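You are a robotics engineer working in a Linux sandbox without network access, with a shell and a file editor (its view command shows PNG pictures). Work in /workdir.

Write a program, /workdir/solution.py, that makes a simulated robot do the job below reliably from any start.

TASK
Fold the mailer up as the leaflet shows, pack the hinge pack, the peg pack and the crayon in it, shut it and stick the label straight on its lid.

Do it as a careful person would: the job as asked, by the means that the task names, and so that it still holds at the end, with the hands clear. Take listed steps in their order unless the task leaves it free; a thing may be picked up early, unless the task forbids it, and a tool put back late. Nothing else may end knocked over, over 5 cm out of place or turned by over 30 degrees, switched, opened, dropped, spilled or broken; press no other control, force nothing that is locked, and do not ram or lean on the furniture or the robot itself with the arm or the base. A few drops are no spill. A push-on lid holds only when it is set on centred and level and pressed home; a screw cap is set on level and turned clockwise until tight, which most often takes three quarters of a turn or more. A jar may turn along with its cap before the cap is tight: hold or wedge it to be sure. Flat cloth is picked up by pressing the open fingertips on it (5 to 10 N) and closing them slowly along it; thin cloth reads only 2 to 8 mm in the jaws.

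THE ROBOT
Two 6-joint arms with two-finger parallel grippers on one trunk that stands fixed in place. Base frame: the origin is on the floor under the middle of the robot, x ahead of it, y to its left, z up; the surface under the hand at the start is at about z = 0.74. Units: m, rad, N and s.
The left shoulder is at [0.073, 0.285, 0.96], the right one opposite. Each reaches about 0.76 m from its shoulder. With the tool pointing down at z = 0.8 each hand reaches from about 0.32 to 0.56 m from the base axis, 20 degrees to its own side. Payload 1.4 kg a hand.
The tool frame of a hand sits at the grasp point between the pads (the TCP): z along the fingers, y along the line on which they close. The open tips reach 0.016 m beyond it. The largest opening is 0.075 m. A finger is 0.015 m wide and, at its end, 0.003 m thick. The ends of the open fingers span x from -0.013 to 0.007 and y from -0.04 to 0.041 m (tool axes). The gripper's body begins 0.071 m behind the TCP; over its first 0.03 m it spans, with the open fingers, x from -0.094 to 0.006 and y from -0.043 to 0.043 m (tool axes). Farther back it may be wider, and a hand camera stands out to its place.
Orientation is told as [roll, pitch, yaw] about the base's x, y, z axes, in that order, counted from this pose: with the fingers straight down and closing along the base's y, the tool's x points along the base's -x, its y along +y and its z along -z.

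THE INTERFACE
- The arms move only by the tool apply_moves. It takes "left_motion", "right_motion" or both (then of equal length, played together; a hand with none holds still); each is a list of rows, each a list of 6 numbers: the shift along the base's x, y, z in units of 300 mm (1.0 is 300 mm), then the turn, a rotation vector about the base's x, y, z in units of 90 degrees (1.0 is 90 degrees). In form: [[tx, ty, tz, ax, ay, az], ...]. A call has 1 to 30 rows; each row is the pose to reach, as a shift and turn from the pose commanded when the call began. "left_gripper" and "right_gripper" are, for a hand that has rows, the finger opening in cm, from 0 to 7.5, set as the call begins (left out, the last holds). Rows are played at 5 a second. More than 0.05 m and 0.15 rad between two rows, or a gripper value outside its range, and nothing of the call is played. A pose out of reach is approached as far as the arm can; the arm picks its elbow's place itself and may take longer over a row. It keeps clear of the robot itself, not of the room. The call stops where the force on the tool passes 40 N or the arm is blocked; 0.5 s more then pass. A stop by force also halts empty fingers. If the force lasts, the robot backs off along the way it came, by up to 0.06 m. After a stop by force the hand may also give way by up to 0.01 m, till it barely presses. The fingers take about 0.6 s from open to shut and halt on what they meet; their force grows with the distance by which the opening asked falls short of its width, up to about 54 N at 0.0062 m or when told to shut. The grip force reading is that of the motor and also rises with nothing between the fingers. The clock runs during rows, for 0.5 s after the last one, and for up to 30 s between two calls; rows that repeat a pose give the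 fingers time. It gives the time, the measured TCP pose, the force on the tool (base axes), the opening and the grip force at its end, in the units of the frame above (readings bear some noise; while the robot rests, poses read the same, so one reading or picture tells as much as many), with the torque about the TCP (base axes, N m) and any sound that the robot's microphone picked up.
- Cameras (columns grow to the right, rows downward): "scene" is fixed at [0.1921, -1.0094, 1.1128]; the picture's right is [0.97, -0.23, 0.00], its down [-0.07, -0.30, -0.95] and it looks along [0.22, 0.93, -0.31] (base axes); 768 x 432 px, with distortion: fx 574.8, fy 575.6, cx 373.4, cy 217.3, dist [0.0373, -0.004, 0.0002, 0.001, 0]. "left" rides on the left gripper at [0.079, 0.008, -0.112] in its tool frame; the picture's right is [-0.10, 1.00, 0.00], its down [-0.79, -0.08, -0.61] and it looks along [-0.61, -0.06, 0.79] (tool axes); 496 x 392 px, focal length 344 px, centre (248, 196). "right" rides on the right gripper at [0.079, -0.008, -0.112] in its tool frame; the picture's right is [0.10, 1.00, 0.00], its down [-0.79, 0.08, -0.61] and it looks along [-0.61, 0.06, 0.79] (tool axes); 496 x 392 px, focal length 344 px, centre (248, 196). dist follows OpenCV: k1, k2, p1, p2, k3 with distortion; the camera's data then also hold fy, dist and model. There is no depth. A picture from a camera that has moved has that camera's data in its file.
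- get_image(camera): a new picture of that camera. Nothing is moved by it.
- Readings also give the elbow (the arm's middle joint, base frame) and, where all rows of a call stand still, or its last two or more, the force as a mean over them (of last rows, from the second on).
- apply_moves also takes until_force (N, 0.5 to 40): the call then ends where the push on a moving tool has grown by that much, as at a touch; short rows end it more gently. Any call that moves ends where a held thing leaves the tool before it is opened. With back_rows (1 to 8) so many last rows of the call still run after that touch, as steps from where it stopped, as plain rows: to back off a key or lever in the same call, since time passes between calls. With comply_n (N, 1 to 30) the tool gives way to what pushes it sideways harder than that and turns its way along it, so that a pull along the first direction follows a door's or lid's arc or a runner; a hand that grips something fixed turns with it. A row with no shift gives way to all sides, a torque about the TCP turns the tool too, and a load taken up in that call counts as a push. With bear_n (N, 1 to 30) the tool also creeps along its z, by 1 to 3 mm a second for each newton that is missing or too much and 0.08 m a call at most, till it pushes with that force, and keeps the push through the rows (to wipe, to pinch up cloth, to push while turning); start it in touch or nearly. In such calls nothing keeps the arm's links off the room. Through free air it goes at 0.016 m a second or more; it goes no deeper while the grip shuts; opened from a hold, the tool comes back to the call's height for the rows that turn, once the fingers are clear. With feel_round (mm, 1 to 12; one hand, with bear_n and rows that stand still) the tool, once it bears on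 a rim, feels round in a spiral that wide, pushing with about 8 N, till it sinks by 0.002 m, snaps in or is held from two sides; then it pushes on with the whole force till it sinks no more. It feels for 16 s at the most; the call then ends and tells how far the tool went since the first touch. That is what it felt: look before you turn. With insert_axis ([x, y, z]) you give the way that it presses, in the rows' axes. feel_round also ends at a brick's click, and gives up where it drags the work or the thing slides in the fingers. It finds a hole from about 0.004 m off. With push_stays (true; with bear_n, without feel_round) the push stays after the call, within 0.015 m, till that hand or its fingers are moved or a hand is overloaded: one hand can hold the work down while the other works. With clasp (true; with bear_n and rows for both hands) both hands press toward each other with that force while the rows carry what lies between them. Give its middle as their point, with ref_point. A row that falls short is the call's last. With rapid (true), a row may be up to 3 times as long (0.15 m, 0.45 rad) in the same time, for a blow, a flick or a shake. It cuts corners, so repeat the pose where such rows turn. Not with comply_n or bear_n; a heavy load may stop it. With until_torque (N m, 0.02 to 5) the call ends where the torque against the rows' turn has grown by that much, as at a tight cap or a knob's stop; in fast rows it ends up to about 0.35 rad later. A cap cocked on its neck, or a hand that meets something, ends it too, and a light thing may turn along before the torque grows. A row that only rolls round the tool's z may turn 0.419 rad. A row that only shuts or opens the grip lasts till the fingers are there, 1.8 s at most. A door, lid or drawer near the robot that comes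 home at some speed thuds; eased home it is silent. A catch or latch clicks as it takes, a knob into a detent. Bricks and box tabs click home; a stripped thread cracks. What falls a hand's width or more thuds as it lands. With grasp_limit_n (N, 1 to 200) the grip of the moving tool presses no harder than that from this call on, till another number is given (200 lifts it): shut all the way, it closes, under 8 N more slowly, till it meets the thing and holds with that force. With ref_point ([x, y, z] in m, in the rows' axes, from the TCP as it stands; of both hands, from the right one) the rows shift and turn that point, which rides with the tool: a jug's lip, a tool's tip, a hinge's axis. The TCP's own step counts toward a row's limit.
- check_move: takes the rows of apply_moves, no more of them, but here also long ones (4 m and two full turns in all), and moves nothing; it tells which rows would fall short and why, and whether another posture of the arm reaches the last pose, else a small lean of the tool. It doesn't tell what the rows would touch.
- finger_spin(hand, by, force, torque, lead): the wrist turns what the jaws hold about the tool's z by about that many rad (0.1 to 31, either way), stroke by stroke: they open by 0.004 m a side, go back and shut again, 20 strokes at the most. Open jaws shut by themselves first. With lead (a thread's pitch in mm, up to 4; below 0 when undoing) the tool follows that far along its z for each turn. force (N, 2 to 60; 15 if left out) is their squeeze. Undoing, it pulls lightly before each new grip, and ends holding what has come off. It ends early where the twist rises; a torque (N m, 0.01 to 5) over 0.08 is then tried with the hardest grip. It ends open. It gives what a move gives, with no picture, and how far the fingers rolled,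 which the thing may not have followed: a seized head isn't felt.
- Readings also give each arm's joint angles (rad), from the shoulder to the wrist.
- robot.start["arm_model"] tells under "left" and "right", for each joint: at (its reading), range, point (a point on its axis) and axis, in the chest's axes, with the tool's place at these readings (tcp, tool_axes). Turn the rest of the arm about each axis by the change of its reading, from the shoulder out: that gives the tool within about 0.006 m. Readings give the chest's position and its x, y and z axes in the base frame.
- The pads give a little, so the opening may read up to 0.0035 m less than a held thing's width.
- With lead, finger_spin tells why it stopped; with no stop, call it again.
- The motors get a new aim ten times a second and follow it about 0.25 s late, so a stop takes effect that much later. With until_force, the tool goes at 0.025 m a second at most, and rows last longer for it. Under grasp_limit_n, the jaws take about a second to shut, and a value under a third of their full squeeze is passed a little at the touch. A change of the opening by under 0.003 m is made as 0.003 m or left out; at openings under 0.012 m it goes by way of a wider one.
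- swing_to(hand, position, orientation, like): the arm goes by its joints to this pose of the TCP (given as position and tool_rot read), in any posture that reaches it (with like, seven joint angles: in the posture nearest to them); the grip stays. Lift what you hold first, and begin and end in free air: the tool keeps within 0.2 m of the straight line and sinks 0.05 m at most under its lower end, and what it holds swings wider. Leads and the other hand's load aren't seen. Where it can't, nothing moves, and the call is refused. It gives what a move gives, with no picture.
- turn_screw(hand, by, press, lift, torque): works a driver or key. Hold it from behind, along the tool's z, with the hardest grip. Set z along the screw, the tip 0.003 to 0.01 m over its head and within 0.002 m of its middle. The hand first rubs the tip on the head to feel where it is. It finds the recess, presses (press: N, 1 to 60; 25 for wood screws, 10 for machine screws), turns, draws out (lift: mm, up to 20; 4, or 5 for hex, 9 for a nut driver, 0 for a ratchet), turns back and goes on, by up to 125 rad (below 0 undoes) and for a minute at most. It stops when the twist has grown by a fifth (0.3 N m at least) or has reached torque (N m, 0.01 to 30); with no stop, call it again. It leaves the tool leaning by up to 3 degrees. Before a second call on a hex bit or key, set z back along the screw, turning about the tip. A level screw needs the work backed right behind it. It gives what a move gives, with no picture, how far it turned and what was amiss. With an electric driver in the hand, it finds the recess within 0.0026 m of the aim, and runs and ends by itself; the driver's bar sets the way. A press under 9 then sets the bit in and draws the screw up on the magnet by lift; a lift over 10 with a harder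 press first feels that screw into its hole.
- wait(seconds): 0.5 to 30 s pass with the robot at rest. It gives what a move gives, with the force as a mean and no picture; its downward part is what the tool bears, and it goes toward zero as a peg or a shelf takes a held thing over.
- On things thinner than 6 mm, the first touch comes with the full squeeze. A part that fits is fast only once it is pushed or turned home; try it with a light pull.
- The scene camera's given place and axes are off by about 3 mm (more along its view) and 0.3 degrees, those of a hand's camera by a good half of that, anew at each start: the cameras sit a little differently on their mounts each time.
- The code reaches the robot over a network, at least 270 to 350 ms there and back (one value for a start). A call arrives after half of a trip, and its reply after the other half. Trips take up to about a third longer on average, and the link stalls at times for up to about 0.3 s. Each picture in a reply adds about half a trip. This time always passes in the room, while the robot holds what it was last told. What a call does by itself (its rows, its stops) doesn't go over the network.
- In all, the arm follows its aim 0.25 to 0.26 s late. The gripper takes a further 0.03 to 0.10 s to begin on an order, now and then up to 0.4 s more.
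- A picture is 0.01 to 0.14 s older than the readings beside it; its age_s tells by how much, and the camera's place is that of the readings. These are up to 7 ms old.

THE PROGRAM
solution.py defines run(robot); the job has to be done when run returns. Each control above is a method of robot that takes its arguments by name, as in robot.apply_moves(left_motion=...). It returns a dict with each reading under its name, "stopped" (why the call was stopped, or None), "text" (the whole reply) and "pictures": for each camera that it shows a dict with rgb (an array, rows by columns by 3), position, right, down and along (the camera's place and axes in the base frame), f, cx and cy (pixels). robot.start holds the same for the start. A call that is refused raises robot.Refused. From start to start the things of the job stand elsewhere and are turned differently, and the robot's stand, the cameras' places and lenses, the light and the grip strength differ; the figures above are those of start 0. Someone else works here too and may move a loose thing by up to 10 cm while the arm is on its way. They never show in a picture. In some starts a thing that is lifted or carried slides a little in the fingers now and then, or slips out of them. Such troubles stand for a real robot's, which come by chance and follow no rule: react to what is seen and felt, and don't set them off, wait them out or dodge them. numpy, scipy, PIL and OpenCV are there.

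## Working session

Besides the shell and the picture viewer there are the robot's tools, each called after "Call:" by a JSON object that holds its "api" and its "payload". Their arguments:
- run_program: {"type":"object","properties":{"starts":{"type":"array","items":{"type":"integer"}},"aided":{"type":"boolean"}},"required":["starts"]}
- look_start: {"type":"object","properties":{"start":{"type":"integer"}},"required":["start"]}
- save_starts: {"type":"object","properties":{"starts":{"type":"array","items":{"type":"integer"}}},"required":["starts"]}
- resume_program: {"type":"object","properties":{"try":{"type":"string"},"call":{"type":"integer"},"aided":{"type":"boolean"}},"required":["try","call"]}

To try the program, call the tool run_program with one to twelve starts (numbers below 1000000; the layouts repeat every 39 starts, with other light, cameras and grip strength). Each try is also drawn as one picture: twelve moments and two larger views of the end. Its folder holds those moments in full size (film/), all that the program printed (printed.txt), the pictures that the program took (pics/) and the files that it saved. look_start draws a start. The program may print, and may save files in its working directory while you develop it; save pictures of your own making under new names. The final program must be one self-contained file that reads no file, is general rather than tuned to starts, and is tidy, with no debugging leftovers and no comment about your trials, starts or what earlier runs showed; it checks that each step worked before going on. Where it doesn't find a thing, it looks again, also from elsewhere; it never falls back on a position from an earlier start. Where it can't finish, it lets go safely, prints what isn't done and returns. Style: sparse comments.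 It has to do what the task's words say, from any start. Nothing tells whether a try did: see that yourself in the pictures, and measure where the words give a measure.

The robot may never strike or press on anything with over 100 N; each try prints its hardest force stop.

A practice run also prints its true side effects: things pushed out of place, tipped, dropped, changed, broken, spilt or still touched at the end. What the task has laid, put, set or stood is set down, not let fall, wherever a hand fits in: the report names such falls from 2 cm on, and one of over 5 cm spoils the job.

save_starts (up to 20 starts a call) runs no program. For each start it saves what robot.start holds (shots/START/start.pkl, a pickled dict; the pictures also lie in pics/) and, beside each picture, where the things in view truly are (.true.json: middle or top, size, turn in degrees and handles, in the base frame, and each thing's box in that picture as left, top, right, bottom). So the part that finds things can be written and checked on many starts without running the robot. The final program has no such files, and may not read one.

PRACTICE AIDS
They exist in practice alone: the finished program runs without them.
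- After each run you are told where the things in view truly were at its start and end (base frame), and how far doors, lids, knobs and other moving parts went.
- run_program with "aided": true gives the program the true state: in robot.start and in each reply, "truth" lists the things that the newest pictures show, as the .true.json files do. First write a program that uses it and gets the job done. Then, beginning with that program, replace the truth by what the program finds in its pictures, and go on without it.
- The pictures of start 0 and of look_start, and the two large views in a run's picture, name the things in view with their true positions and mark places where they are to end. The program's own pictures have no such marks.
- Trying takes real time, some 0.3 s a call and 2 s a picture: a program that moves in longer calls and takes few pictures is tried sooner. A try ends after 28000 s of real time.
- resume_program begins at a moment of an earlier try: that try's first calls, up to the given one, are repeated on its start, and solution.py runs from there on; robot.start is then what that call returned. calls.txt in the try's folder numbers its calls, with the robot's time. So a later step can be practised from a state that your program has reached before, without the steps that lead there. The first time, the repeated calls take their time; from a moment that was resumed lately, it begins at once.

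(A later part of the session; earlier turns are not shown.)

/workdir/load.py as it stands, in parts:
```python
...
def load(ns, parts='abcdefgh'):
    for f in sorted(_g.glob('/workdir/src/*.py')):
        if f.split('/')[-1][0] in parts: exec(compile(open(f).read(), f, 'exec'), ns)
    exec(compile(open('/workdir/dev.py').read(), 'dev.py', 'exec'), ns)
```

View /workdir/v/a.png

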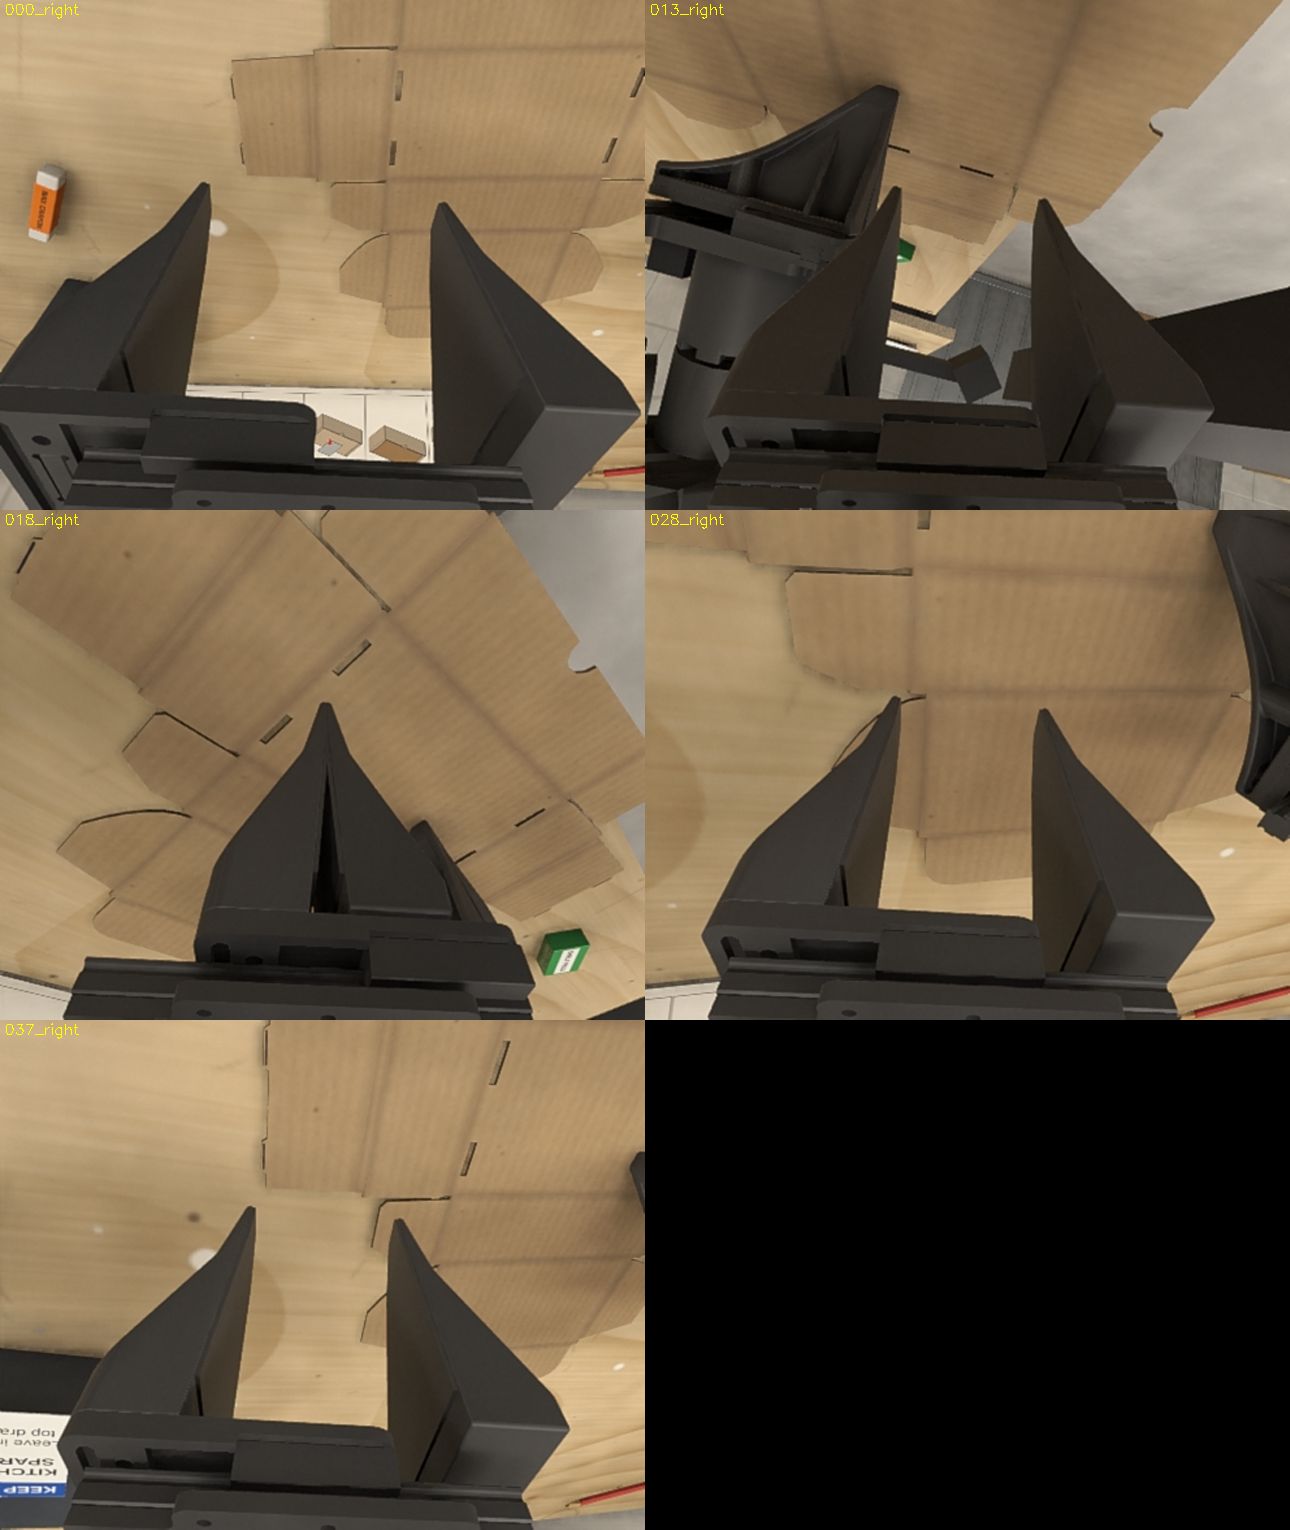

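```bash
cd /workdir && ls
```

```text
__pycache__
crop.py
dev.py
devlib.py
dry.py
exp.py
fitk.py
kin.py
lg
load.py
mont.py
pics
rect.py
runs
search.py
shots
show.py
solution.py
src
start0
v
```

```bash
cd /workdir && cat src/a_base.py src/b_model.py src/d_fold.py
```

```text
"""Folds a roll-end mailer, packs it, shuts it and labels it. Lengths are in mm, angles in degrees."""
import cv2
import numpy as np
from scipy import ndimage
from scipy.spatial.transform import Rotation

HANDS = ('left', 'right')
HAND = {-1: 'left', 1: 'right'}
EX, EY, EZ = np.eye(3)
TOOL_DOWN = np.diag([-1., 1., -1.])
JOINTS = [0, 1, 3, 4, 5, 6]
JOINT_STIFFNESS = np.array([68., 72., 80., 14., 15., 9.]) * 1e3
TIP = np.array([2., 0., 16.])


class Trouble(Exception):
    """A step could not be done."""


def vec(*a):
    return np.array(a, float)


def unit(v):
    v = np.asarray(v, float)
    return v / np.linalg.norm(v)


def sin(a):
    return np.sin(np.radians(a))


def cos(a):
    return np.cos(np.radians(a))


def wrap(a, period=360):
    return (a + period / 2) % period - period / 2


def expm(v):
    return cv2.Rodrigues(np.asarray(v, float))[0]


def logm(R):
    return Rotation.from_matrix(R).as_rotvec()


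def turn(axis, degrees):
    return expm(unit(axis) * np.radians(degrees))


def tool_axes(lean, camera):
    """Tool axes for a hand that rises from its tips along `lean`, with its camera toward `camera`."""
    z = -unit(lean)
    x = unit(camera - np.dot(camera, z) * z)
    return np.column_stack([x, np.cross(z, x), z])


class Arm:
    """Kinematics, compliance and latest readings of one arm."""

    def __init__(self, model, chest):
        self.zero = np.array(model['at'])[JOINTS]
        self.limits = np.array(model['range'])[JOINTS]
        self.points = np.array(model['point'])[JOINTS] * 1e3 + chest
        self.axes = np.array([unit(model['axis'][j]) for j in JOINTS])
        self.tcp = np.array(model['tcp']) * 1e3 + chest
        self.tool = Rotation.from_matrix(np.array(model['tool_axes']).T).as_matrix()
        self.q = self.zero.copy()

    def forward(self, q):
        R, t, points, axes = np.eye(3), np.zeros(3), [], []
        for point, axis, angle in zip(self.points, self.axes, q - self.zero):
            points.append(R @ point + t)
            axes.append(R @ axis)
            Q = expm(axis * angle)
            t = t + R @ (point - Q @ point)
            R = R @ Q
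        p = R @ self.tcp + t
        return p, R @ self.tool, np.vstack([np.cross(axes, p - np.array(points)).T, np.array(axes).T])

    def inverse(self, p, R):
        """Joint angles for a pose, and how far (rad) they stay inside their limits; below 0 if out of reach."""
        q = vec(np.arctan2(p[1] - self.points[0, 1], p[0] - self.points[0, 0]), .4, 1.5, 1., 1.57, 0.)
        scale = vec(1, 1, 1, 200, 200, 200)
        for _ in range(40):
            p1, R1, J = self.forward(q)
            error = np.r_[p - p1, logm(R @ R1.T)] * scale
            if error @ error < .01:
                return q, min((q - self.limits[:, 0]).min(), (self.limits[:, 1] - q).min())
            J = J * scale[:, None]
            step = J.T @ np.linalg.solve(J @ J.T + 10 * np.eye(6), error)
            q = q + step * min(1, .4 / abs(step).max())
        return q, -1.

    def loaded(self, p, R, force, point):
        """The command under which the soft arm rests at (p, R) while it pushes with `force` at `point`."""
        q, _ = self.inverse(p, R)
        p0, R0, J = self.forward(q)
        p1, R1, _ = self.forward(q + J.T @ np.r_[force, np.cross(point - p, force)] / JOINT_STIFFNESS)
        return p + p1 - p0, R1 @ R0.T @ R

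    @property
    def tip(self):
        return self.p + self.R @ TIP


class Rig:
    """Absolute moves on top of the robot's relative rows."""

    def __init__(self, robot):
        self.robot = robot
        chest = np.array(robot.start['chest position']) * 1e3
        self.arm = {h: Arm(robot.start['arm_model'][h], chest) for h in HANDS}
        self.read(robot.start)
        for arm in self.arm.values():
            arm.aim = (arm.p, arm.R)

    def read(self, reply):
        self.reply = reply
        for h, arm in self.arm.items():
            arm.p = np.array(reply[h + '_position']) * 1e3
            arm.R = Rotation.from_euler('xyz', reply[h + '_tool_rot']).as_matrix() @ TOOL_DOWN
            arm.q = np.array(reply[h + '_joint angles'])[JOINTS]
            arm.force = np.array(reply[h + '_force'])
            arm.width = reply[h + '_gripper_width'] * 1e3

    def move(self, paths, step=40., spin=8., rest=0, grip=None, **options):
        """Plays one list of poses per hand, in step with each other. Returns False if the move fell short."""
        paths = {h: p if isinstance(p, list) else [p] for h, p in paths.items()}
        for h, opening in (grip or {}).items():
            paths.setdefault(h, [self.arm[h].aim])
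            options[h + '_gripper'] = float(opening) / 10
        rows = {h: [self.arm[h].aim] for h in paths}
        for i in range(max(map(len, paths.values()))):
            legs = {}
            for h, path in paths.items():
                (p0, R0), (p1, R1) = rows[h][-1], path[min(i, len(path) - 1)]
                legs[h] = (p0, R0, p1 - p0, logm(R1 @ R0.T))
            n = int(max(max(np.linalg.norm(d) / step, np.degrees(np.linalg.norm(w)) / spin)
                        for _, _, d, w in legs.values()) - 1e-3) + 1
            for h, (p0, R0, d, w) in legs.items():
                rows[h] += [(p0 + d * k / n, expm(w * k / n) @ R0) for k in range(1, n + 1)]
        rows = {h: r[1:] + r[-1:] * rest for h, r in rows.items()}
        for first in range(0, len(next(iter(rows.values()))), 30):
            for h in rows:
                p0, R0 = self.arm[h].aim
                part = rows[h][first:first + 30]
                options[h + '_motion'] = [np.r_[(p - p0) / 300, logm(R @ R0.T) / (np.pi / 2)].tolist()
                                          for p, R in part]
                self.arm[h].aim = part[-1]
            self.read(self.robot.apply_moves(**options))
            if self.reply['stopped'] or any('out of reach' in key for key in self.reply):
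                for h in rows:
                    self.arm[h].aim = (self.arm[h].p, self.arm[h].R)
                return False
        return True

    def wait(self, seconds):
        self.read(self.robot.wait(seconds=seconds))


# The blank lies in the box frame: origin on the table under the middle of the base, x to the right, y toward the lid.
CARD = 3.
BASE_X, BASE_Y = 98.3, 54.1
WALL = 57.4
EAR_X, EAR = 94.9, 49.1
TOP_X, INNER_X, EDGE_X = 156.4, 163.1, 219.5
LID_X, LID_Y, TUCK_Y, END_Y = 87., 112.1, 216.8, 268.


def make_panels():
    """name -> (parent, point on the crease, axis about which it folds up, outline)"""
    def box(x0, x1, y0, y1):
        return [(x0, y0), (x1, y0), (x1, y1), (x0, y1)]

    def both(half):
        return half + [(-x, y) for x, y in half[::-1]]

    panels = {
        'base': (None, (0, 0), EX, box(-BASE_X, BASE_X, -BASE_Y, BASE_Y)),
        'front': ('base', (0, -BASE_Y), -EX, box(-EAR_X, EAR_X, -BASE_Y - WALL, -BASE_Y)),
        'back': ('base', (0, BASE_Y), EX, box(-EAR_X, EAR_X, BASE_Y, LID_Y)),
        'lid': ('back', (0, LID_Y), EX, box(-LID_X, LID_X, LID_Y, TUCK_Y)),
        'tuck': ('lid', (0, TUCK_Y), EX, both([(82, TUCK_Y), (82, 248), (76, 262), (62, END_Y)])),
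    }
    for s in (-1, 1):
        def side(parent, x, outline):
            return parent, (s * x, 0), -s * EY, [(s * u, v) for u, v in outline]
        ear = [(EAR_X, 57), (144, 60), (144, 94), (120, 108), (EAR_X, 110)]
        panels['outer', s] = side('base', BASE_X, box(BASE_X, TOP_X, -55.5, 55.5))
        panels['top', s] = side(('outer', s), TOP_X, box(TOP_X, INNER_X, -52, 52))
        panels['inner', s] = side(('top', s), INNER_X, [(INNER_X, -52), (EDGE_X, -49), (EDGE_X, 49), (INNER_X, 52)])
        panels['front ear', s] = side('front', EAR_X, [(x, -y) for x, y in ear])
        panels['back ear', s] = side('back', EAR_X, ear)
        panels['wing', s] = side('lid', LID_X, [(LID_X, 114), (110, 122), (125, 140), (135.5, 160), (135.5, 192),
                                                (LID_X, 208)])
    return panels


PANELS = make_panels()


def fold(angles):
    """name -> (R, t): what carries each panel from the flat blank to its folded place."""
    placed = {None: (np.eye(3), np.zeros(3))}
    for name, (parent, (x, y), axis, _) in PANELS.items():
        R, t = placed[parent]
        Q, pivot = turn(axis, angles.get(name, 0.)), vec(x, y, CARD / 2)
        placed[name] = (R @ Q, t + R @ (pivot - Q @ pivot))
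    del placed[None]
    return placed


class Stance:
    """One hand's attitude at the box. x counts outward on that hand's own side."""

    def __init__(self, job, side, lean, camera, jaw=(0, 0, 0)):
        self.hand = HAND[side]
        self.arm = job.rig.arm[self.hand]
        self.axes, self.origin = job.R * vec(side, 1, 1), job.t
        self.R = tool_axes(self.axes @ lean, self.axes @ camera)
        across = self.R[:, 1] * np.sign(self.R[:, 1] @ self.axes @ jaw)
        self.reach = TIP + self.R.T @ across * np.linalg.norm(jaw)

    def __call__(self, x, y, z, force=None, back=0):
        """The pose with the fingertip at (x, y, z), pushing with `force`, or drawn `back` along the fingers."""
        tip = self.origin + self.axes @ vec(x, y, z) - back * self.R[:, 2]
        p = tip - self.R @ self.reach
        return (p, self.R) if force is None else self.arm.loaded(p, self.R, self.axes @ force, tip)

    def where(self):
        return self.axes.T @ (self.arm.p + self.arm.R @ self.reach - self.origin)


class Folding:
    def __init__(self, robot):
        self.rig = Rig(robot)
        self.R, self.t = np.eye(3), np.zeros(3)
        self.angles = {}

    def stance(self, side, lean, camera=-EY, jaw=(0, 0, 0)):
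        return Stance(self, side, vec(*lean), vec(*camera), vec(*jaw))

    def go(self, tag='', grip=None, **paths):
        options = {k: paths.pop(k) for k in list(paths) if k not in HANDS}
        self.rig.robot.tag = tag
        return self.rig.move(paths, grip=grip, **options)

    def run(self, stance, path, tag='', grip=None, **options):
        self.rig.robot.tag = tag
        return self.rig.move({stance.hand: path}, grip=None if grip is None else {stance.hand: grip}, **options)

    def hold(self, stance, x, y, force=25):
        self.run(stance, [stance(x, y, 12), stance(x, y, 2), stance(x, y, CARD, (0, 0, -force))], 'hold', step=15)

    def let_go(self, stance, rise=40):
        x, y, z = stance.where()
        return [stance(x, y, z + 2), stance(x, y, z + rise)]

    def pry(self, stance, edge, inward, length, push=7.):
        """Lands a pad beside a flap's edge and presses on it; returns the path that lifts the flap by friction."""
        start = edge - 12 * inward
        self.run(stance, [stance(*start[:2], 12), stance(*start[:2], -7)], 'land', step=15, rest=1)
        table = max(stance.where()[2], -6)
        self.run(stance, stance(*edge[:2], table, inward * push - 6 * EZ), 'press', step=7, rest=1)
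        path = []
        for rise, share in ((4, 1), (14, 1), (24, .8), (33, .5)):
            a = np.degrees(rise / length)
            point = edge + inward * length * (1 - cos(a)) + EZ * (table + length * sin(a))
            path.append(stance(*point, share * push * (inward * cos(a / 2) - EZ * sin(a / 2)) + EZ))
        return path

    def grab_base(self, side):
        holder = self.stance(side, (.4, 0, 1))
        self.run(holder, holder(30, 25, 80), 'over', grip=0)
        self.hold(holder, 30, 25)
        return holder

    def front_wall(self):
        pusher = self.stance(1, (.2, -.2, 1), EX, (0, -22.5, 0))
        self.run(pusher, pusher(30, -125, 50), 'over', grip=45)
        self.run(pusher, self.pry(pusher, vec(30, -BASE_Y - WALL, 0), EY, WALL), 'lift', step=4)
        path = []
        for a, r in ((55, 48), (75, 40), (95, 38), (115, 38), (135, 38), (150, 38), (160, 38)):
            pusher = self.stance(1, (np.interp(a, (40, 130), (.2, .7)), -.2, 1), EX, (0, -22.5, 0))
            n = vec(0, sin(a), cos(a))
            path.append(pusher(30, -BASE_Y - r * cos(a), 2 + r * sin(a), 3 * n))
        self.run(pusher, path, 'fold', step=10, rest=5)
        self.run(pusher, [pusher(30, -35, 40), pusher(30, -60, 80)], 'off', step=15)
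        self.angles['front'] = 88

    def front_ear(self, side):
        S = self.stance(side, (.12, .05, 1), (.8, -1, 0))
        self.run(S, [S(135, -88, 90), S(135, -88, 28)], 'ear', grip=0, step=30)
        path = [S(128, -62, 28), S(122, -42, 28), S(106, -28, 28), S(85, -25, 28), S(68, -32, 25), S(60, -47, 22, (0, -1.5, 0))]
        self.run(S, path, 'fold', step=12, rest=5)
        self.run(S, [S(75, -25, 28), S(108, -25, 30), S(120, -25, 80)], 'off', step=20)
        self.angles['front ear', side] = 88

    def back_ear(self, side):
        S = self.stance(side, (.21, 0, 1), jaw=(22.5, 0, 0))
        self.run(S, S(156, 78, 60), 'over', grip=45)
        self.run(S, self.pry(S, vec(EAR_X + EAR, 78, 0), -EX, EAR), 'lift', step=4)
        path = [S(EAR_X + r * cos(a), 80, 2 + r * sin(a), 1.5 * vec(-sin(a), 0, cos(a)))
                for a, r in ((60, 40), (80, 34), (100, 33), (120, 33), (140, 33), (155, 33), (165, 33))]
        self.run(S, path, 'fold', step=10, rest=4)
        self.run(S, [S(80, 80, 35), S(105, 80, 70)], 'off', step=15)
        self.angles['back ear', side] = 90

    def start_side(self, side):
        S = self.stance(side, (.21, 0, 1), jaw=(22.5, 0, 0))
        self.run(S, S(232, 0, 70), 'over', grip=45)
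        self.run(S, self.pry(S, vec(EDGE_X, 0, 0), -EX, 100), 'lift', step=4)
        self.run(S, [S(200, 0, 52, (-2.5, 0, 0)), S(178, 0, 70, (-1, 0, 0)), S(155, 0, 78, (-1, 0, 0))], 'fold', step=8, rest=2)
        self.run(S, [S(215, 0, 70), S(235, 0, 70), S(235, 0, 120)], 'off', step=25)
        self.angles['outer', side] = 20
```

```bash
cd /workdir && cat dev.py solution.py load.py exp.py dry.py show.py lg
```

```text
# development hooks: exec'd after the src parts
import os, pickle, time, glob
np.set_printoptions(precision=1, suppress=True, linewidth=220)
SHORT = {'front wall':'front','back wall':'back','lid':'lid','tuck flap':'tuck','outer wall':'outer','wall top':'top','inner wall':'inner','lid wing':'wing','front ear':'front ear','back ear':'back ear'}
def tname(n):
    w = n.split()[1:]
    if w[0] in HANDS: return (SHORT[' '.join(w[1:])], -1 if w[0]=='left' else 1)
    return SHORT[' '.join(w)]
def abbr(k): return k[0].upper() if isinstance(k,str) else ''.join(w[0] for w in k[0].split())+'LR'[k[1]>0]
class Spy:
    """wraps the robot: logs, keeps truth"""
    def __init__(s, robot, n=0):
        s.r=robot; s.start=robot.start; s.Refused=robot.Refused; s.n=n; s.T={}; s.seen=[]; s.tag=''; s.job=None
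        s.f=open('log.txt','a'); s.rec=open('rec.pkl','ab'); s.note(robot.start); s.t0=time.time()
    def log(s,*a): print(*a,file=s.f,flush=True)
    def note(s,r):
        t=r.get('truth') or []
        if isinstance(t,dict): t=t['things']
        s.seen=[x['name'] for x in t]
        for x in t: s.T[x['name']]=x
    def angles(s): return {tname(n):x['now'] for n,x in s.T.items() if n.startswith('mailer') and 'now' in x}
    def box(s):
        m=s.T['mailer']; return turn(EZ,m['yaw']),vec(m['centre'][0]*1e3,m['centre'][1]*1e3,740)
    def state(s):
        if 'mailer' not in s.T: return ''
        m=s.T['mailer']
        return ('' if 'mailer' in s.seen else '?')+f"M{m['centre'][0]*1e3:.0f},{m['centre'][1]*1e3:.0f},{m['yaw']:.0f}"+(f"t{m['tilt']}" if m.get('tilt') else '')+' '+' '.join(abbr(tname(n))+('' if n in s.seen else '?')+f"={x['now']:.0f}" for n,x in s.T.items() if n.startswith('mailer') and 'now' in x and abs(x['now'])>1.9)
    def __getattr__(s,name):
        f=getattr(s.r,name)
        def call(**k):
            r=f(**k); s.n+=1; s.note(r); j=s.job
            d=dict(n=s.n,name=name,tag=s.tag,T=dict(s.T),seen=s.seen,r={x:y for x,y in r.items() if x not in('pictures','text','truth')})
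            if j is not None: d['aim']={h:a.aim for h,a in j.rig.arm.items()}; d['box']=(j.R,j.t)
            if name=='get_image':
                pickle.dump(dict(d,pic=r['pictures'][k['camera']],last={x:y for x,y in j.rig.reply.items() if x not in('pictures','text','truth')}),open(f"p{s.n:03d}_{k['camera']}.pkl",'wb'))
                s.log(s.n,'img',k['camera'],s.state())
            else:
                out=[]
                for h in HANDS:
                    if h+'_motion' not in k or j is None: continue
                    R=Rotation.from_euler('xyz',r[h+'_tool_rot']).as_matrix()@TOOL_DOWN; p=np.array(r[h+'_position'])*1e3
                    a=j.rig.arm[h].aim; I=lambda v:','.join(f'{x:.0f}' for x in v)
                    out.append(f"{h[0].upper()}({I(j.R.T@(p+R@TIP-j.t))}) d({I(j.R.T@(p+R@TIP-a[0]-a[1]@TIP))}) F({I(j.R.T@r[h+'_force'])}) g{r[h+'_gripper_width']*1e3:.0f}")
                extra=[f'{x}: {r[x]}'[:160] for x in r if x not in KNOWN and 'allow' not in x and 'mean' not in x]
                s.log(s.n,s.tag,f"t{r['t']:.0f}",*out,(r['stopped'] or '')[:90],*extra,s.state())
                pickle.dump(d,s.rec); s.rec.flush()
            s.tag=''
            return r
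        return call
KNOWN={'stopped','text','t','chest position','chest axes','pictures','truth','arm_model'}|{h+'_'+x for h in HANDS for x in('position','tool_rot','force','wrist_torque','gripper_width','grasp_force','joint angles','elbow')}
def save(job,name):
    spy=job.rig.robot; rig=job.rig
    d={k:v for k,v in job.__dict__.items() if k!='rig'}
    pickle.dump(dict(job=d,arms={h:a.__dict__ for h,a in rig.arm.items()},n=spy.n,T=spy.T,start={k:v for k,v in spy.start.items() if k in('arm_model','chest position')}),open(f'ck_{name}.pkl','wb'))
    spy.log(f'== {name} at call {spy.n}, real {time.time()-spy.t0:.0f}s')
def begin(robot,cls,run=None,name=None):
    if run is None:
        spy=Spy(robot); job=cls(spy); spy.job=job; return job
    c=pickle.load(open(f'/workdir/runs/{run}/ck_{name}.pkl','rb'))
    spy=Spy(robot,c['n']); spy.start=dict(robot.start,**c['start']); spy.T=dict(c['T'],**spy.T)
    job=cls(spy); spy.job=job; job.__dict__.update(c['job'])
    for h,a in job.rig.arm.items(): a.__dict__.update(c['arms'][h])
    return job

# ---- hand geometry, for the dry run and the viewer
FINGER=np.array([(7,16),(-3,16),(-13,3),(-40,-24),(-60,-40),(-90,-55),(-94,-71),(6,-71)],float)
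def thick(z): return np.interp(z,[-71,-65,-5,16],[27,27,6,3])
def boxpts(x0,x1,y0,y1,z0,z1): return np.array([(x,y,z) for x in(x0,x1) for y in(y0,y1) for z in(z0,z1)],float)
def hand_parts(w):
    parts={}
    for sg in(-1,1):
        for nm,idx in (('tip',[0,1,2,-1]),('fin',None)):
            F=np.array([(7,16),(-3,16),(-13,3),(-21,-5),(7,-5)],float) if nm=='tip' else np.array([(7,-5),(-21,-5),(-40,-24),(-60,-40),(-60,-71),(6,-71)],float)
            parts[nm+'-+'[sg>0]]=np.array([(x,sg*min(w/2+t,43),z) for x,z in F for t in(0,thick(z))])
    parts['body']=boxpts(-94,6,-43,43,-101,-60)
    parts['motor']=boxpts(-72,-15,-29,29,-190,-90); parts['wrist']=boxpts(-125,-60,-29,29,-200,-140)
    parts['boom']=boxpts(-15,80,-6,6,-128,-116); parts['cam']=boxpts(74,104,-20,20,-136,-106)
    return parts
def hull_dist(A,B):
    from scipy.optimize import nnls
    M=(A[:,None]-B[None]).reshape(-1,3); W=1e4
    x,_=nnls(np.vstack([M.T,np.full(len(M),W)]),np.r_[0,0,0,W],maxiter=2000); return np.linalg.norm(M.T@x)
def panel_pts(angles,R,t):
    return {k:(np.c_[np.array(PANELS[k][3],float),np.full(len(PANELS[k][3]),1.5)]@Q.T+u)@R.T+t for k,(Q,u) in fold(angles).items()}
def world_parts(p,R,w): return {k:v@R.T+p for k,v in hand_parts(w).items()}
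def near(A,B,lim):
    ca,cb=A.mean(0),B.mean(0)
    if np.linalg.norm(ca-cb)>np.linalg.norm(A-ca,axis=1).max()+np.linalg.norm(B-cb,axis=1).max()+lim: return 99
    return hull_dist(A,B)
PLATFORM=boxpts(-200,160,-450,450,865,925)
def clearance(hands,angles,R,t,lim=8):
    H={h:world_parts(*x) for h,x in hands.items()}; P=panel_pts(angles,R,t); out={}
    for h in H:
        for k,A in H[h].items():
            if A[:,2].min()-740<lim and k[:3] not in('tip',): out[f'{h[0]}.{k}/table']=A[:,2].min()-740
            d=near(A,PLATFORM,20)
            if d<20: out[f'{h[0]}.{k}/platform']=d
            for n,B in P.items():
                if k[:3] in('tip','fin') and B[:,2].max()<745: continue
                d=near(A,B,lim)-1.5
                if d<lim: out[f'{h[0]}.{k}/{abbr(n)}']=d
    if len(H)==2:
        for k,A in H['left'].items():
            for k2,B in H['right'].items():
                d=near(A,B,20)
                if d<20: out[f'l.{k}/r.{k2}']=d
    return out
def draw(hands,angles,R,t,views=((0,0),(90,0),(0,90)),size=300,scale=.55,title=''):
    from scipy.spatial import ConvexHull
    faces=[(v,(110,160,205) if isinstance(k,str) else (130,190,225)) for k,v in panel_pts(angles,R,t).items()]
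    for h,x in hands.items():
        for k,A in world_parts(*x).items():
            c=ConvexHull(A,qhull_options='QJ')
            for sx,e in zip(c.simplices,c.equations): faces.append((A[sx],tuple(int(v*(.65+.35*abs(e[:3]@unit([.3,.5,.8])))) for v in((220,110,110) if h=='left' else (110,190,110)))))
    ims=[]
    for az,el in views:
        Q=R@turn(EZ,az); fwd=Q@vec(0,cos(el),-sin(el)); right=Q@EX; up=np.cross(right,fwd)
        im=np.full((size,size,3),255,np.uint8); c0=t+R@vec(0,20,0 if el>60 else 110)
        for v,col in sorted(faces,key=lambda f:-(f[0]@fwd).mean()+(1e4*-1 if f[0][:,2].max()<744 and el>0 else 0)):
            uv=np.round((np.c_[(v-c0)@right,-(v-c0)@up]*scale+size/2)*8).astype(np.int32)
            cv2.fillPoly(im,[uv],col,cv2.LINE_AA,3)
            if len(v)>3: cv2.polylines(im,[uv],True,(0,0,90),1,cv2.LINE_AA,3)
        ims.append(im)
    im=np.hstack(ims); cv2.putText(im,title,(3,12),0,.45,(0,0,0),1); return im
class Fake:
    class Refused(Exception): pass
    def __init__(s,start,c=(345,0,-90)):
        S=pickle.load(open(f'/workdir/shots/{start}/start.pkl','rb')); s.start=S; s.t=0
        s.arm={h:Arm(S['arm_model'][h],vec(0,0,960)) for h in HANDS}
        s.pose={h:(np.array(S[h+'_position'])*1e3,Rotation.from_euler('xyz',S[h+'_tool_rot']).as_matrix()@TOOL_DOWN) for h in HANDS}
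        s.w={h:75. for h in HANDS}; s.R=turn(EZ,c[2]); s.c=vec(c[0],c[1],740); s.angles={}; s.tag=''; s.ims=[]; s.n=0; s.check=True; s.Tt={}
    def log(s,*a): print(*a)
    def box(s): return s.R,s.c
    def hands(s): return {h:(*s.pose[h],s.w[h]) for h in HANDS}
    def reply(s):
        r=dict(s.start,t=s.t); del r['arm_model']
        for h in HANDS:
            p,R=s.pose[h]; r[h+'_position']=p/1e3; r[h+'_tool_rot']=Rotation.from_matrix(R@TOOL_DOWN).as_euler('xyz'); r[h+'_gripper_width']=s.w[h]/1e3
        return r
    def apply_moves(s,**k):
        p0=dict(s.pose); worst={}; marg={}; s.n+=1
        for h in HANDS: s.w[h]=k.get(h+'_gripper',s.w[h]/10)*10
        N=len(k.get('left_motion') or k['right_motion'])
        for i in range(N):
            for h in HANDS:
                if h+'_motion' not in k: continue
                row=np.array(k[h+'_motion'][i]); s.pose[h]=(p0[h][0]+row[:3]*300,expm(row[3:]*np.pi/2)@p0[h][1])
                marg[h]=min(marg.get(h,9),s.arm[h].inverse(*s.pose[h])[1])
            if s.check:
                for x,d in clearance(s.hands(),s.angles,s.R,s.c).items(): worst[x]=min(worst.get(x,99),d)
        s.t+=N*.2+.85
        print(s.n,s.tag,f't{s.t:.0f}',' '.join(f'{h[0]}:{np.degrees(m):.0f}' for h,m in marg.items()),' '.join(f'{x}={d:.0f}' for x,d in worst.items())); s.tag=''
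        return s.reply()
    def wait(s,seconds): s.t+=seconds; return s.reply()
    def get_image(s,camera): return dict(pictures={camera:None})
    def snap(s,title='',**k): s.ims.append(draw(s.hands(),s.angles,s.R,s.c,title=title,**k))
def sheet(ims,out,cols=2):
    ims=list(ims)
    while len(ims)%cols: ims.append(np.full_like(ims[0],255))
    cv2.imwrite(out,np.vstack([np.hstack(ims[i:i+cols]) for i in range(0,len(ims),cols)]))
import sys; sys.path.insert(0,'/workdir')
from load import load; load(globals())
exec(open('/workdir/exp.py').read())
def run(robot):
    import shutil; shutil.copytree('/workdir/src','src'); shutil.copy('/workdir/exp.py','exp.py')
    j=begin(robot,Exp,*globals().get('RESUME',()))
    script(j)
import glob as _g
def load(ns, parts='abcdefgh'):
    for f in sorted(_g.glob('/workdir/src/*.py')):
        if f.split('/')[-1][0] in parts: exec(compile(open(f).read(), f, 'exec'), ns)
    exec(compile(open('/workdir/dev.py').read(), 'dev.py', 'exec'), ns)
class Exp(Folding):
    def sync(s):
        s.R,s.t=s.rig.robot.box()
    def peek(s,*cams):
        for c in cams: s.rig.robot.get_image(camera=c)
        s.sync()
def script(j):
    j.sync(); spy=j.rig.robot
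    H=j.stance(-1,(.5,0,1)); j.run(H,H(35,25,80),grip=0); j.hold(H,35,25,30)
    out=open('res.txt','w')
    for tilt,push,down in ((15,8,25),(28,9,25),(15,12,25),(28,13,25)):
        j.sync()
        P=j.stance(1,(0.05,-sin(tilt),cos(tilt)),EX,(0,-15,0)); e=-111.5; x=45
        j.run(P,[P(x,e-11,30),P(x,e-11,12),P(x,e-11,-8)],f'land',step=15,rest=1,grip=30); z0=P.where()[2]
        j.run(P,[P(x,e,z0,(0,8,-6))],'press',step=7,rest=1); w0=P.where()
        j.run(P,[P(x,w0[1],z0,(0,push,-down))],'dig',step=10,rest=1); w1=P.where(); F1=P.axes.T@P.arm.force
        res=[]
        for dz in (-3,2,5,8,11,14,18,22,26,30,36):
            j.run(P,[P(x,w0[1]+max(dz,0)**2/114,z0+dz,(0,push,0))],'lift',step=5)
            a=spy.angles()['front']; q=P.where()-w0; F=P.axes.T@P.arm.force
            res.append(f'\n   {dz}: y{q[1]:.1f} z{q[2]:.1f} a{a:.1f} slip{q[2]-57.4*sin(a):.1f} F{F[1]:.1f},{F[2]:.1f}')
            if q[2]-57.4*sin(a)>6: break
        j.run(P,[P(x,e-15,15)],'back')
        print((tilt,push,down),f'z0={z0:.1f} w0={w0} w1={w1} F1={F1}',*res,'set',spy.angles()['front'],file=out,flush=True)
        if spy.angles()['front']>4: break
_m=Rig.move
def move(s,*a,**k):
    if not _m(s,*a,**k): raise SystemExit('fell short')
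    return True
Rig.move=move
import sys; from load import load; load(globals())
exec(open('exp.py').read())
def save(*a): pass
_l=Arm.loaded
def loaded(s,p,R,F,pt):
    m=s.inverse(*_l(s,p,R,F,pt))[1]
    if m<.1: print('   loaded margin',np.degrees(m).round())
    return p,R
Arm.loaded=loaded
f=Fake(36,eval(sys.argv[1]) if len(sys.argv)>1 else (345,0,-90)); j=Exp(f); j.dry=True; script(j)
if f.ims: sheet(f.ims,'v/a.png')
# show.py run out n1 n2 ... : draw measured hands and true panels at those calls
import sys; from load import load; load(globals(),'ab')
d=sorted(glob.glob(f'/workdir/runs/{sys.argv[1]}*'))[0]; want=list(map(int,sys.argv[3:])); f=open(d+'/rec.pkl','rb'); ims=[]
while True:
    try: x=pickle.load(f)
    except EOFError: break
    if x['n'] not in want: continue
    r=x['r']; m=x['T']['mailer']
    hands={h:(np.array(r[h+'_position'])*1e3,Rotation.from_euler('xyz',r[h+'_tool_rot']).as_matrix()@TOOL_DOWN,r[h+'_gripper_width']*1e3) for h in HANDS}
    A={tname(n):v['now'] for n,v in x['T'].items() if n.startswith('mailer') and 'now' in v}
    R,t=turn(EZ,m['yaw']),vec(m['centre'][0]*1e3,m['centre'][1]*1e3,740)
    ims.append(draw(hands,A,R,t,title=f"{x['n']} {x['tag']}",size=280,scale=.7)); print(x['n'],{k:round(v) for k,v in clearance(hands,A,R,t,4).items()})
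sheet(ims,sys.argv[2])
#!/bin/bash
# lg run [from line] [cols]
for d in /workdir/runs/$1*; do echo $d; tail -n +${2:-1} $d/log.txt | cut -c1-${3:-220}; done
```

View /workdir/start0/pics/000_scene.png

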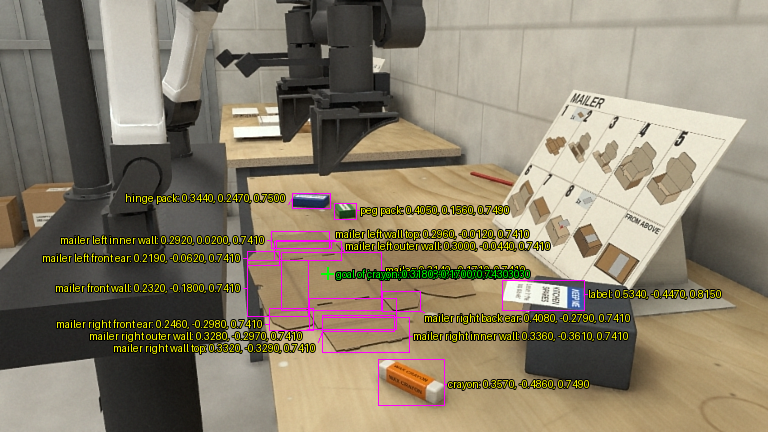

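```bash
cd /workdir && ls runs v | head -100; cat runs/018*/res.txt; python -c "
import json
d=json.load(open('shots/36/pics/000_scene.true.json'))
for t in (d if isinstance(d,list) else d['things']): print({k:v for k,v in t.items() if k!='box'})
" | cut -c1-420
```

```text
runs:
003_start0
004_start0
005_start36
006_start36
007_start36
008_start36
009_start36
010_start16
010_start25
010_start28
010_start75
011_start25
011_start36
012_start16
013_start25
013_start36
014_start25
014_start36
015_start25
015_start36
016_start25
017_start25
018_start25

v:
a.png
b.png
g0.png
g1.png
g2.png
g3.png
(15, 8, 25) z0=-0.3 w0=[  44.  -105.8   -0.8] w1=[  45.3 -106.3   -2. ] F1=[-0.  -8.1 24. ] 
   -3: y0.6 z0.3 a0.1 slip0.2 F-9.1,2.2 
   2: y0.4 z0.8 a0.1 slip0.7 F-7.5,-1.3 
   5: y0.6 z2.7 a2.0 slip0.7 F-7.2,-2.2 
   8: y0.5 z5.0 a4.3 slip0.7 F-6.1,-1.9 
   11: y21.7 z11.7 a0.6 slip11.1 F0.6,-0.4 set 0.6
(28, 9, 25) z0=-1.1 w0=[  44.5 -104.5   -1.6] w1=[  45.8 -105.5   -3.4] F1=[ -0.5 -11.   25.1] 
   -3: y1.2 z0.5 a0.3 slip0.2 F-7.9,1.0 
   2: y1.3 z0.9 a0.3 slip0.6 F-7.8,-0.1 
   5: y1.0 z3.1 a2.7 slip0.4 F-8.3,-1.1 
   8: y26.2 z16.6 a0.9 slip15.7 F0.1,-0.4 set 0.9
(15, 12, 25) z0=-0.7 w0=[  42.6 -106.5   -0.7] w1=[  43.7 -106.    -2.2] F1=[  0.1 -10.6  24.7] 
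   -3: y7.8 z0.2 a0.1 slip0.1 F-9.0,0.1 
   2: y8.1 z1.3 a0.1 slip1.2 F-7.4,-0.3 
   5: y38.1 z12.9 a0.6 slip12.3 F0.5,-1.4 set 0.6
(28, 13, 25) z0=-1.9 w0=[  45.2 -105.7   -2. ] w1=[  46.7 -105.3   -3.5] F1=[  0.1 -14.2  23.5] 
   -3: y9.9 z1.5 a0.2 slip1.3 F-7.9,-0.1 
   2: y10.0 z3.1 a1.4 slip1.7 F-7.3,-2.4 
   5: y10.3 z5.4 a4.1 slip1.3 F-7.6,-2.1 
   8: y39.3 z24.3 a0.6 slip23.7 F-0.6,0.8 set 0.6
{'name': 'mailer', 'centre': [0.348, 0.011, 0.741], 'size': [0.196, 0.108, 0.003], 'yaw': -83.0, 'tilt': 0, 'foot_top_z': [0.74, 0.743]}
{'name': 'hinge pack', 'centre': [0.46, 0.251, 0.75], 'size': [0.075, 0.045, 0.02], 'yaw': -120.0, 'tilt': 0, 'foot_top_z': [0.74, 0.76]}
{'name': 'mailer inside', 'top': [0.352, 0.012, 0.743], 'size': [0.152, 0.081], 'yaw': -83.0}
{'name': 'peg pack', 'centre': [0.359, 0.314, 0.749], 'size': [0.055, 0.035, 0.018], 'yaw': 60.0, 'tilt': 0, 'foot_top_z': [0.74, 0.758]}
{'name': 'crayon', 'centre': [0.468, -0.382, 0.749], 'size': [0.08, 0.019, 0.019], 'yaw': -22.0, 'tilt': 0, 'foot_top_z': [0.74, 0.759]}
{'name': 'label', 'centre': [0.588, -0.335, 0.815], 'size': [0.06, 0.09, 0.0], 'yaw': -99.0, 'tilt': 0, 'foot_top_z': [0.814, 0.816]}
{'name': 'mailer left outer wall', 'centre': [0.332, 0.138, 0.741], 'moves': 'turns', 'axis': [0.99, 0.12, 0.0], 'pivot': [0.336, 0.109, 0.741], 'now': -0.0, 'shut_open': [90.0, 0.0]}
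{'name': 'mailer left wall top', 'centre': [0.328, 0.17, 0.741], 'moves': 'turns', 'axis': [0.99, 0.12, 0.0], 'pivot': [0.329, 0.167, 0.741], 'now': 0.0, 'shut_open': [90.0, 0.0]}
{'name': 'mailer left front ear', 'centre': [0.252, 0.119, 0.741], 'handles': [[0.254, 0.138, 0.741]], 'moves': 'turns', 'axis': [0.99, 0.12, 0.0], 'pivot': [0.253, 0.095, 0.741], 'now': -0.0, 'shut_open': [90.0, 0.0]}
{'name': 'mailer left inner wall', 'centre': [0.324, 0.202, 0.741], 'handles': [[0.322, 0.222, 0.741]], 'moves': 'turns', 'axis': [0.99, 0.12, 0.0], 'pivot': [0.328, 0.173, 0.741], 'now': 0.0, 'shut_open': [90.0, 0.0]}
{'name': 'mailer left back ear', 'centre': [0.414, 0.139, 0.741], 'handles': [[0.408, 0.157, 0.741]], 'moves': 'turns', 'axis': [0.99, 0.12, 0.0], 'pivot': [0.419, 0.116, 0.741], 'now': 0.0, 'shut_open': [90.0, 0.0]}
{'name': 'mailer front wall', 'centre': [0.266, 0.001, 0.741], 'moves': 'turns', 'axis': [-0.12, 0.99, 0.0], 'pivot': [0.294, 0.005, 0.741], 'now': -0.0, 'shut_open': [90.0, 0.0]}
{'name': 'mailer right front ear', 'centre': [0.281, -0.116, 0.741], 'handles': [[0.287, -0.134, 0.741]], 'moves': 'turns', 'axis': [-0.99, -0.12, 0.0], 'pivot': [0.276, -0.093, 0.741], 'now': -0.0, 'shut_open': [90.0, 0.0]}
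{'name': 'mailer right wall top', 'centre': [0.367, -0.147, 0.741], 'moves': 'turns', 'axis': [-0.99, -0.12, 0.0], 'pivot': [0.367, -0.144, 0.741], 'now': 0.0, 'shut_open': [90.0, 0.0]}
{'name': 'mailer right outer wall', 'centre': [0.363, -0.115, 0.741], 'moves': 'turns', 'axis': [-0.99, -0.12, 0.0], 'pivot': [0.36, -0.086, 0.741], 'now': -0.0, 'shut_open': [90.0, 0.0]}
{'name': 'mailer right inner wall', 'centre': [0.371, -0.179, 0.741], 'handles': [[0.373, -0.199, 0.741]], 'moves': 'turns', 'axis': [-0.99, -0.12, 0.0], 'pivot': [0.367, -0.15, 0.741], 'now': 0.0, 'shut_open': [90.0, 0.0]}
```

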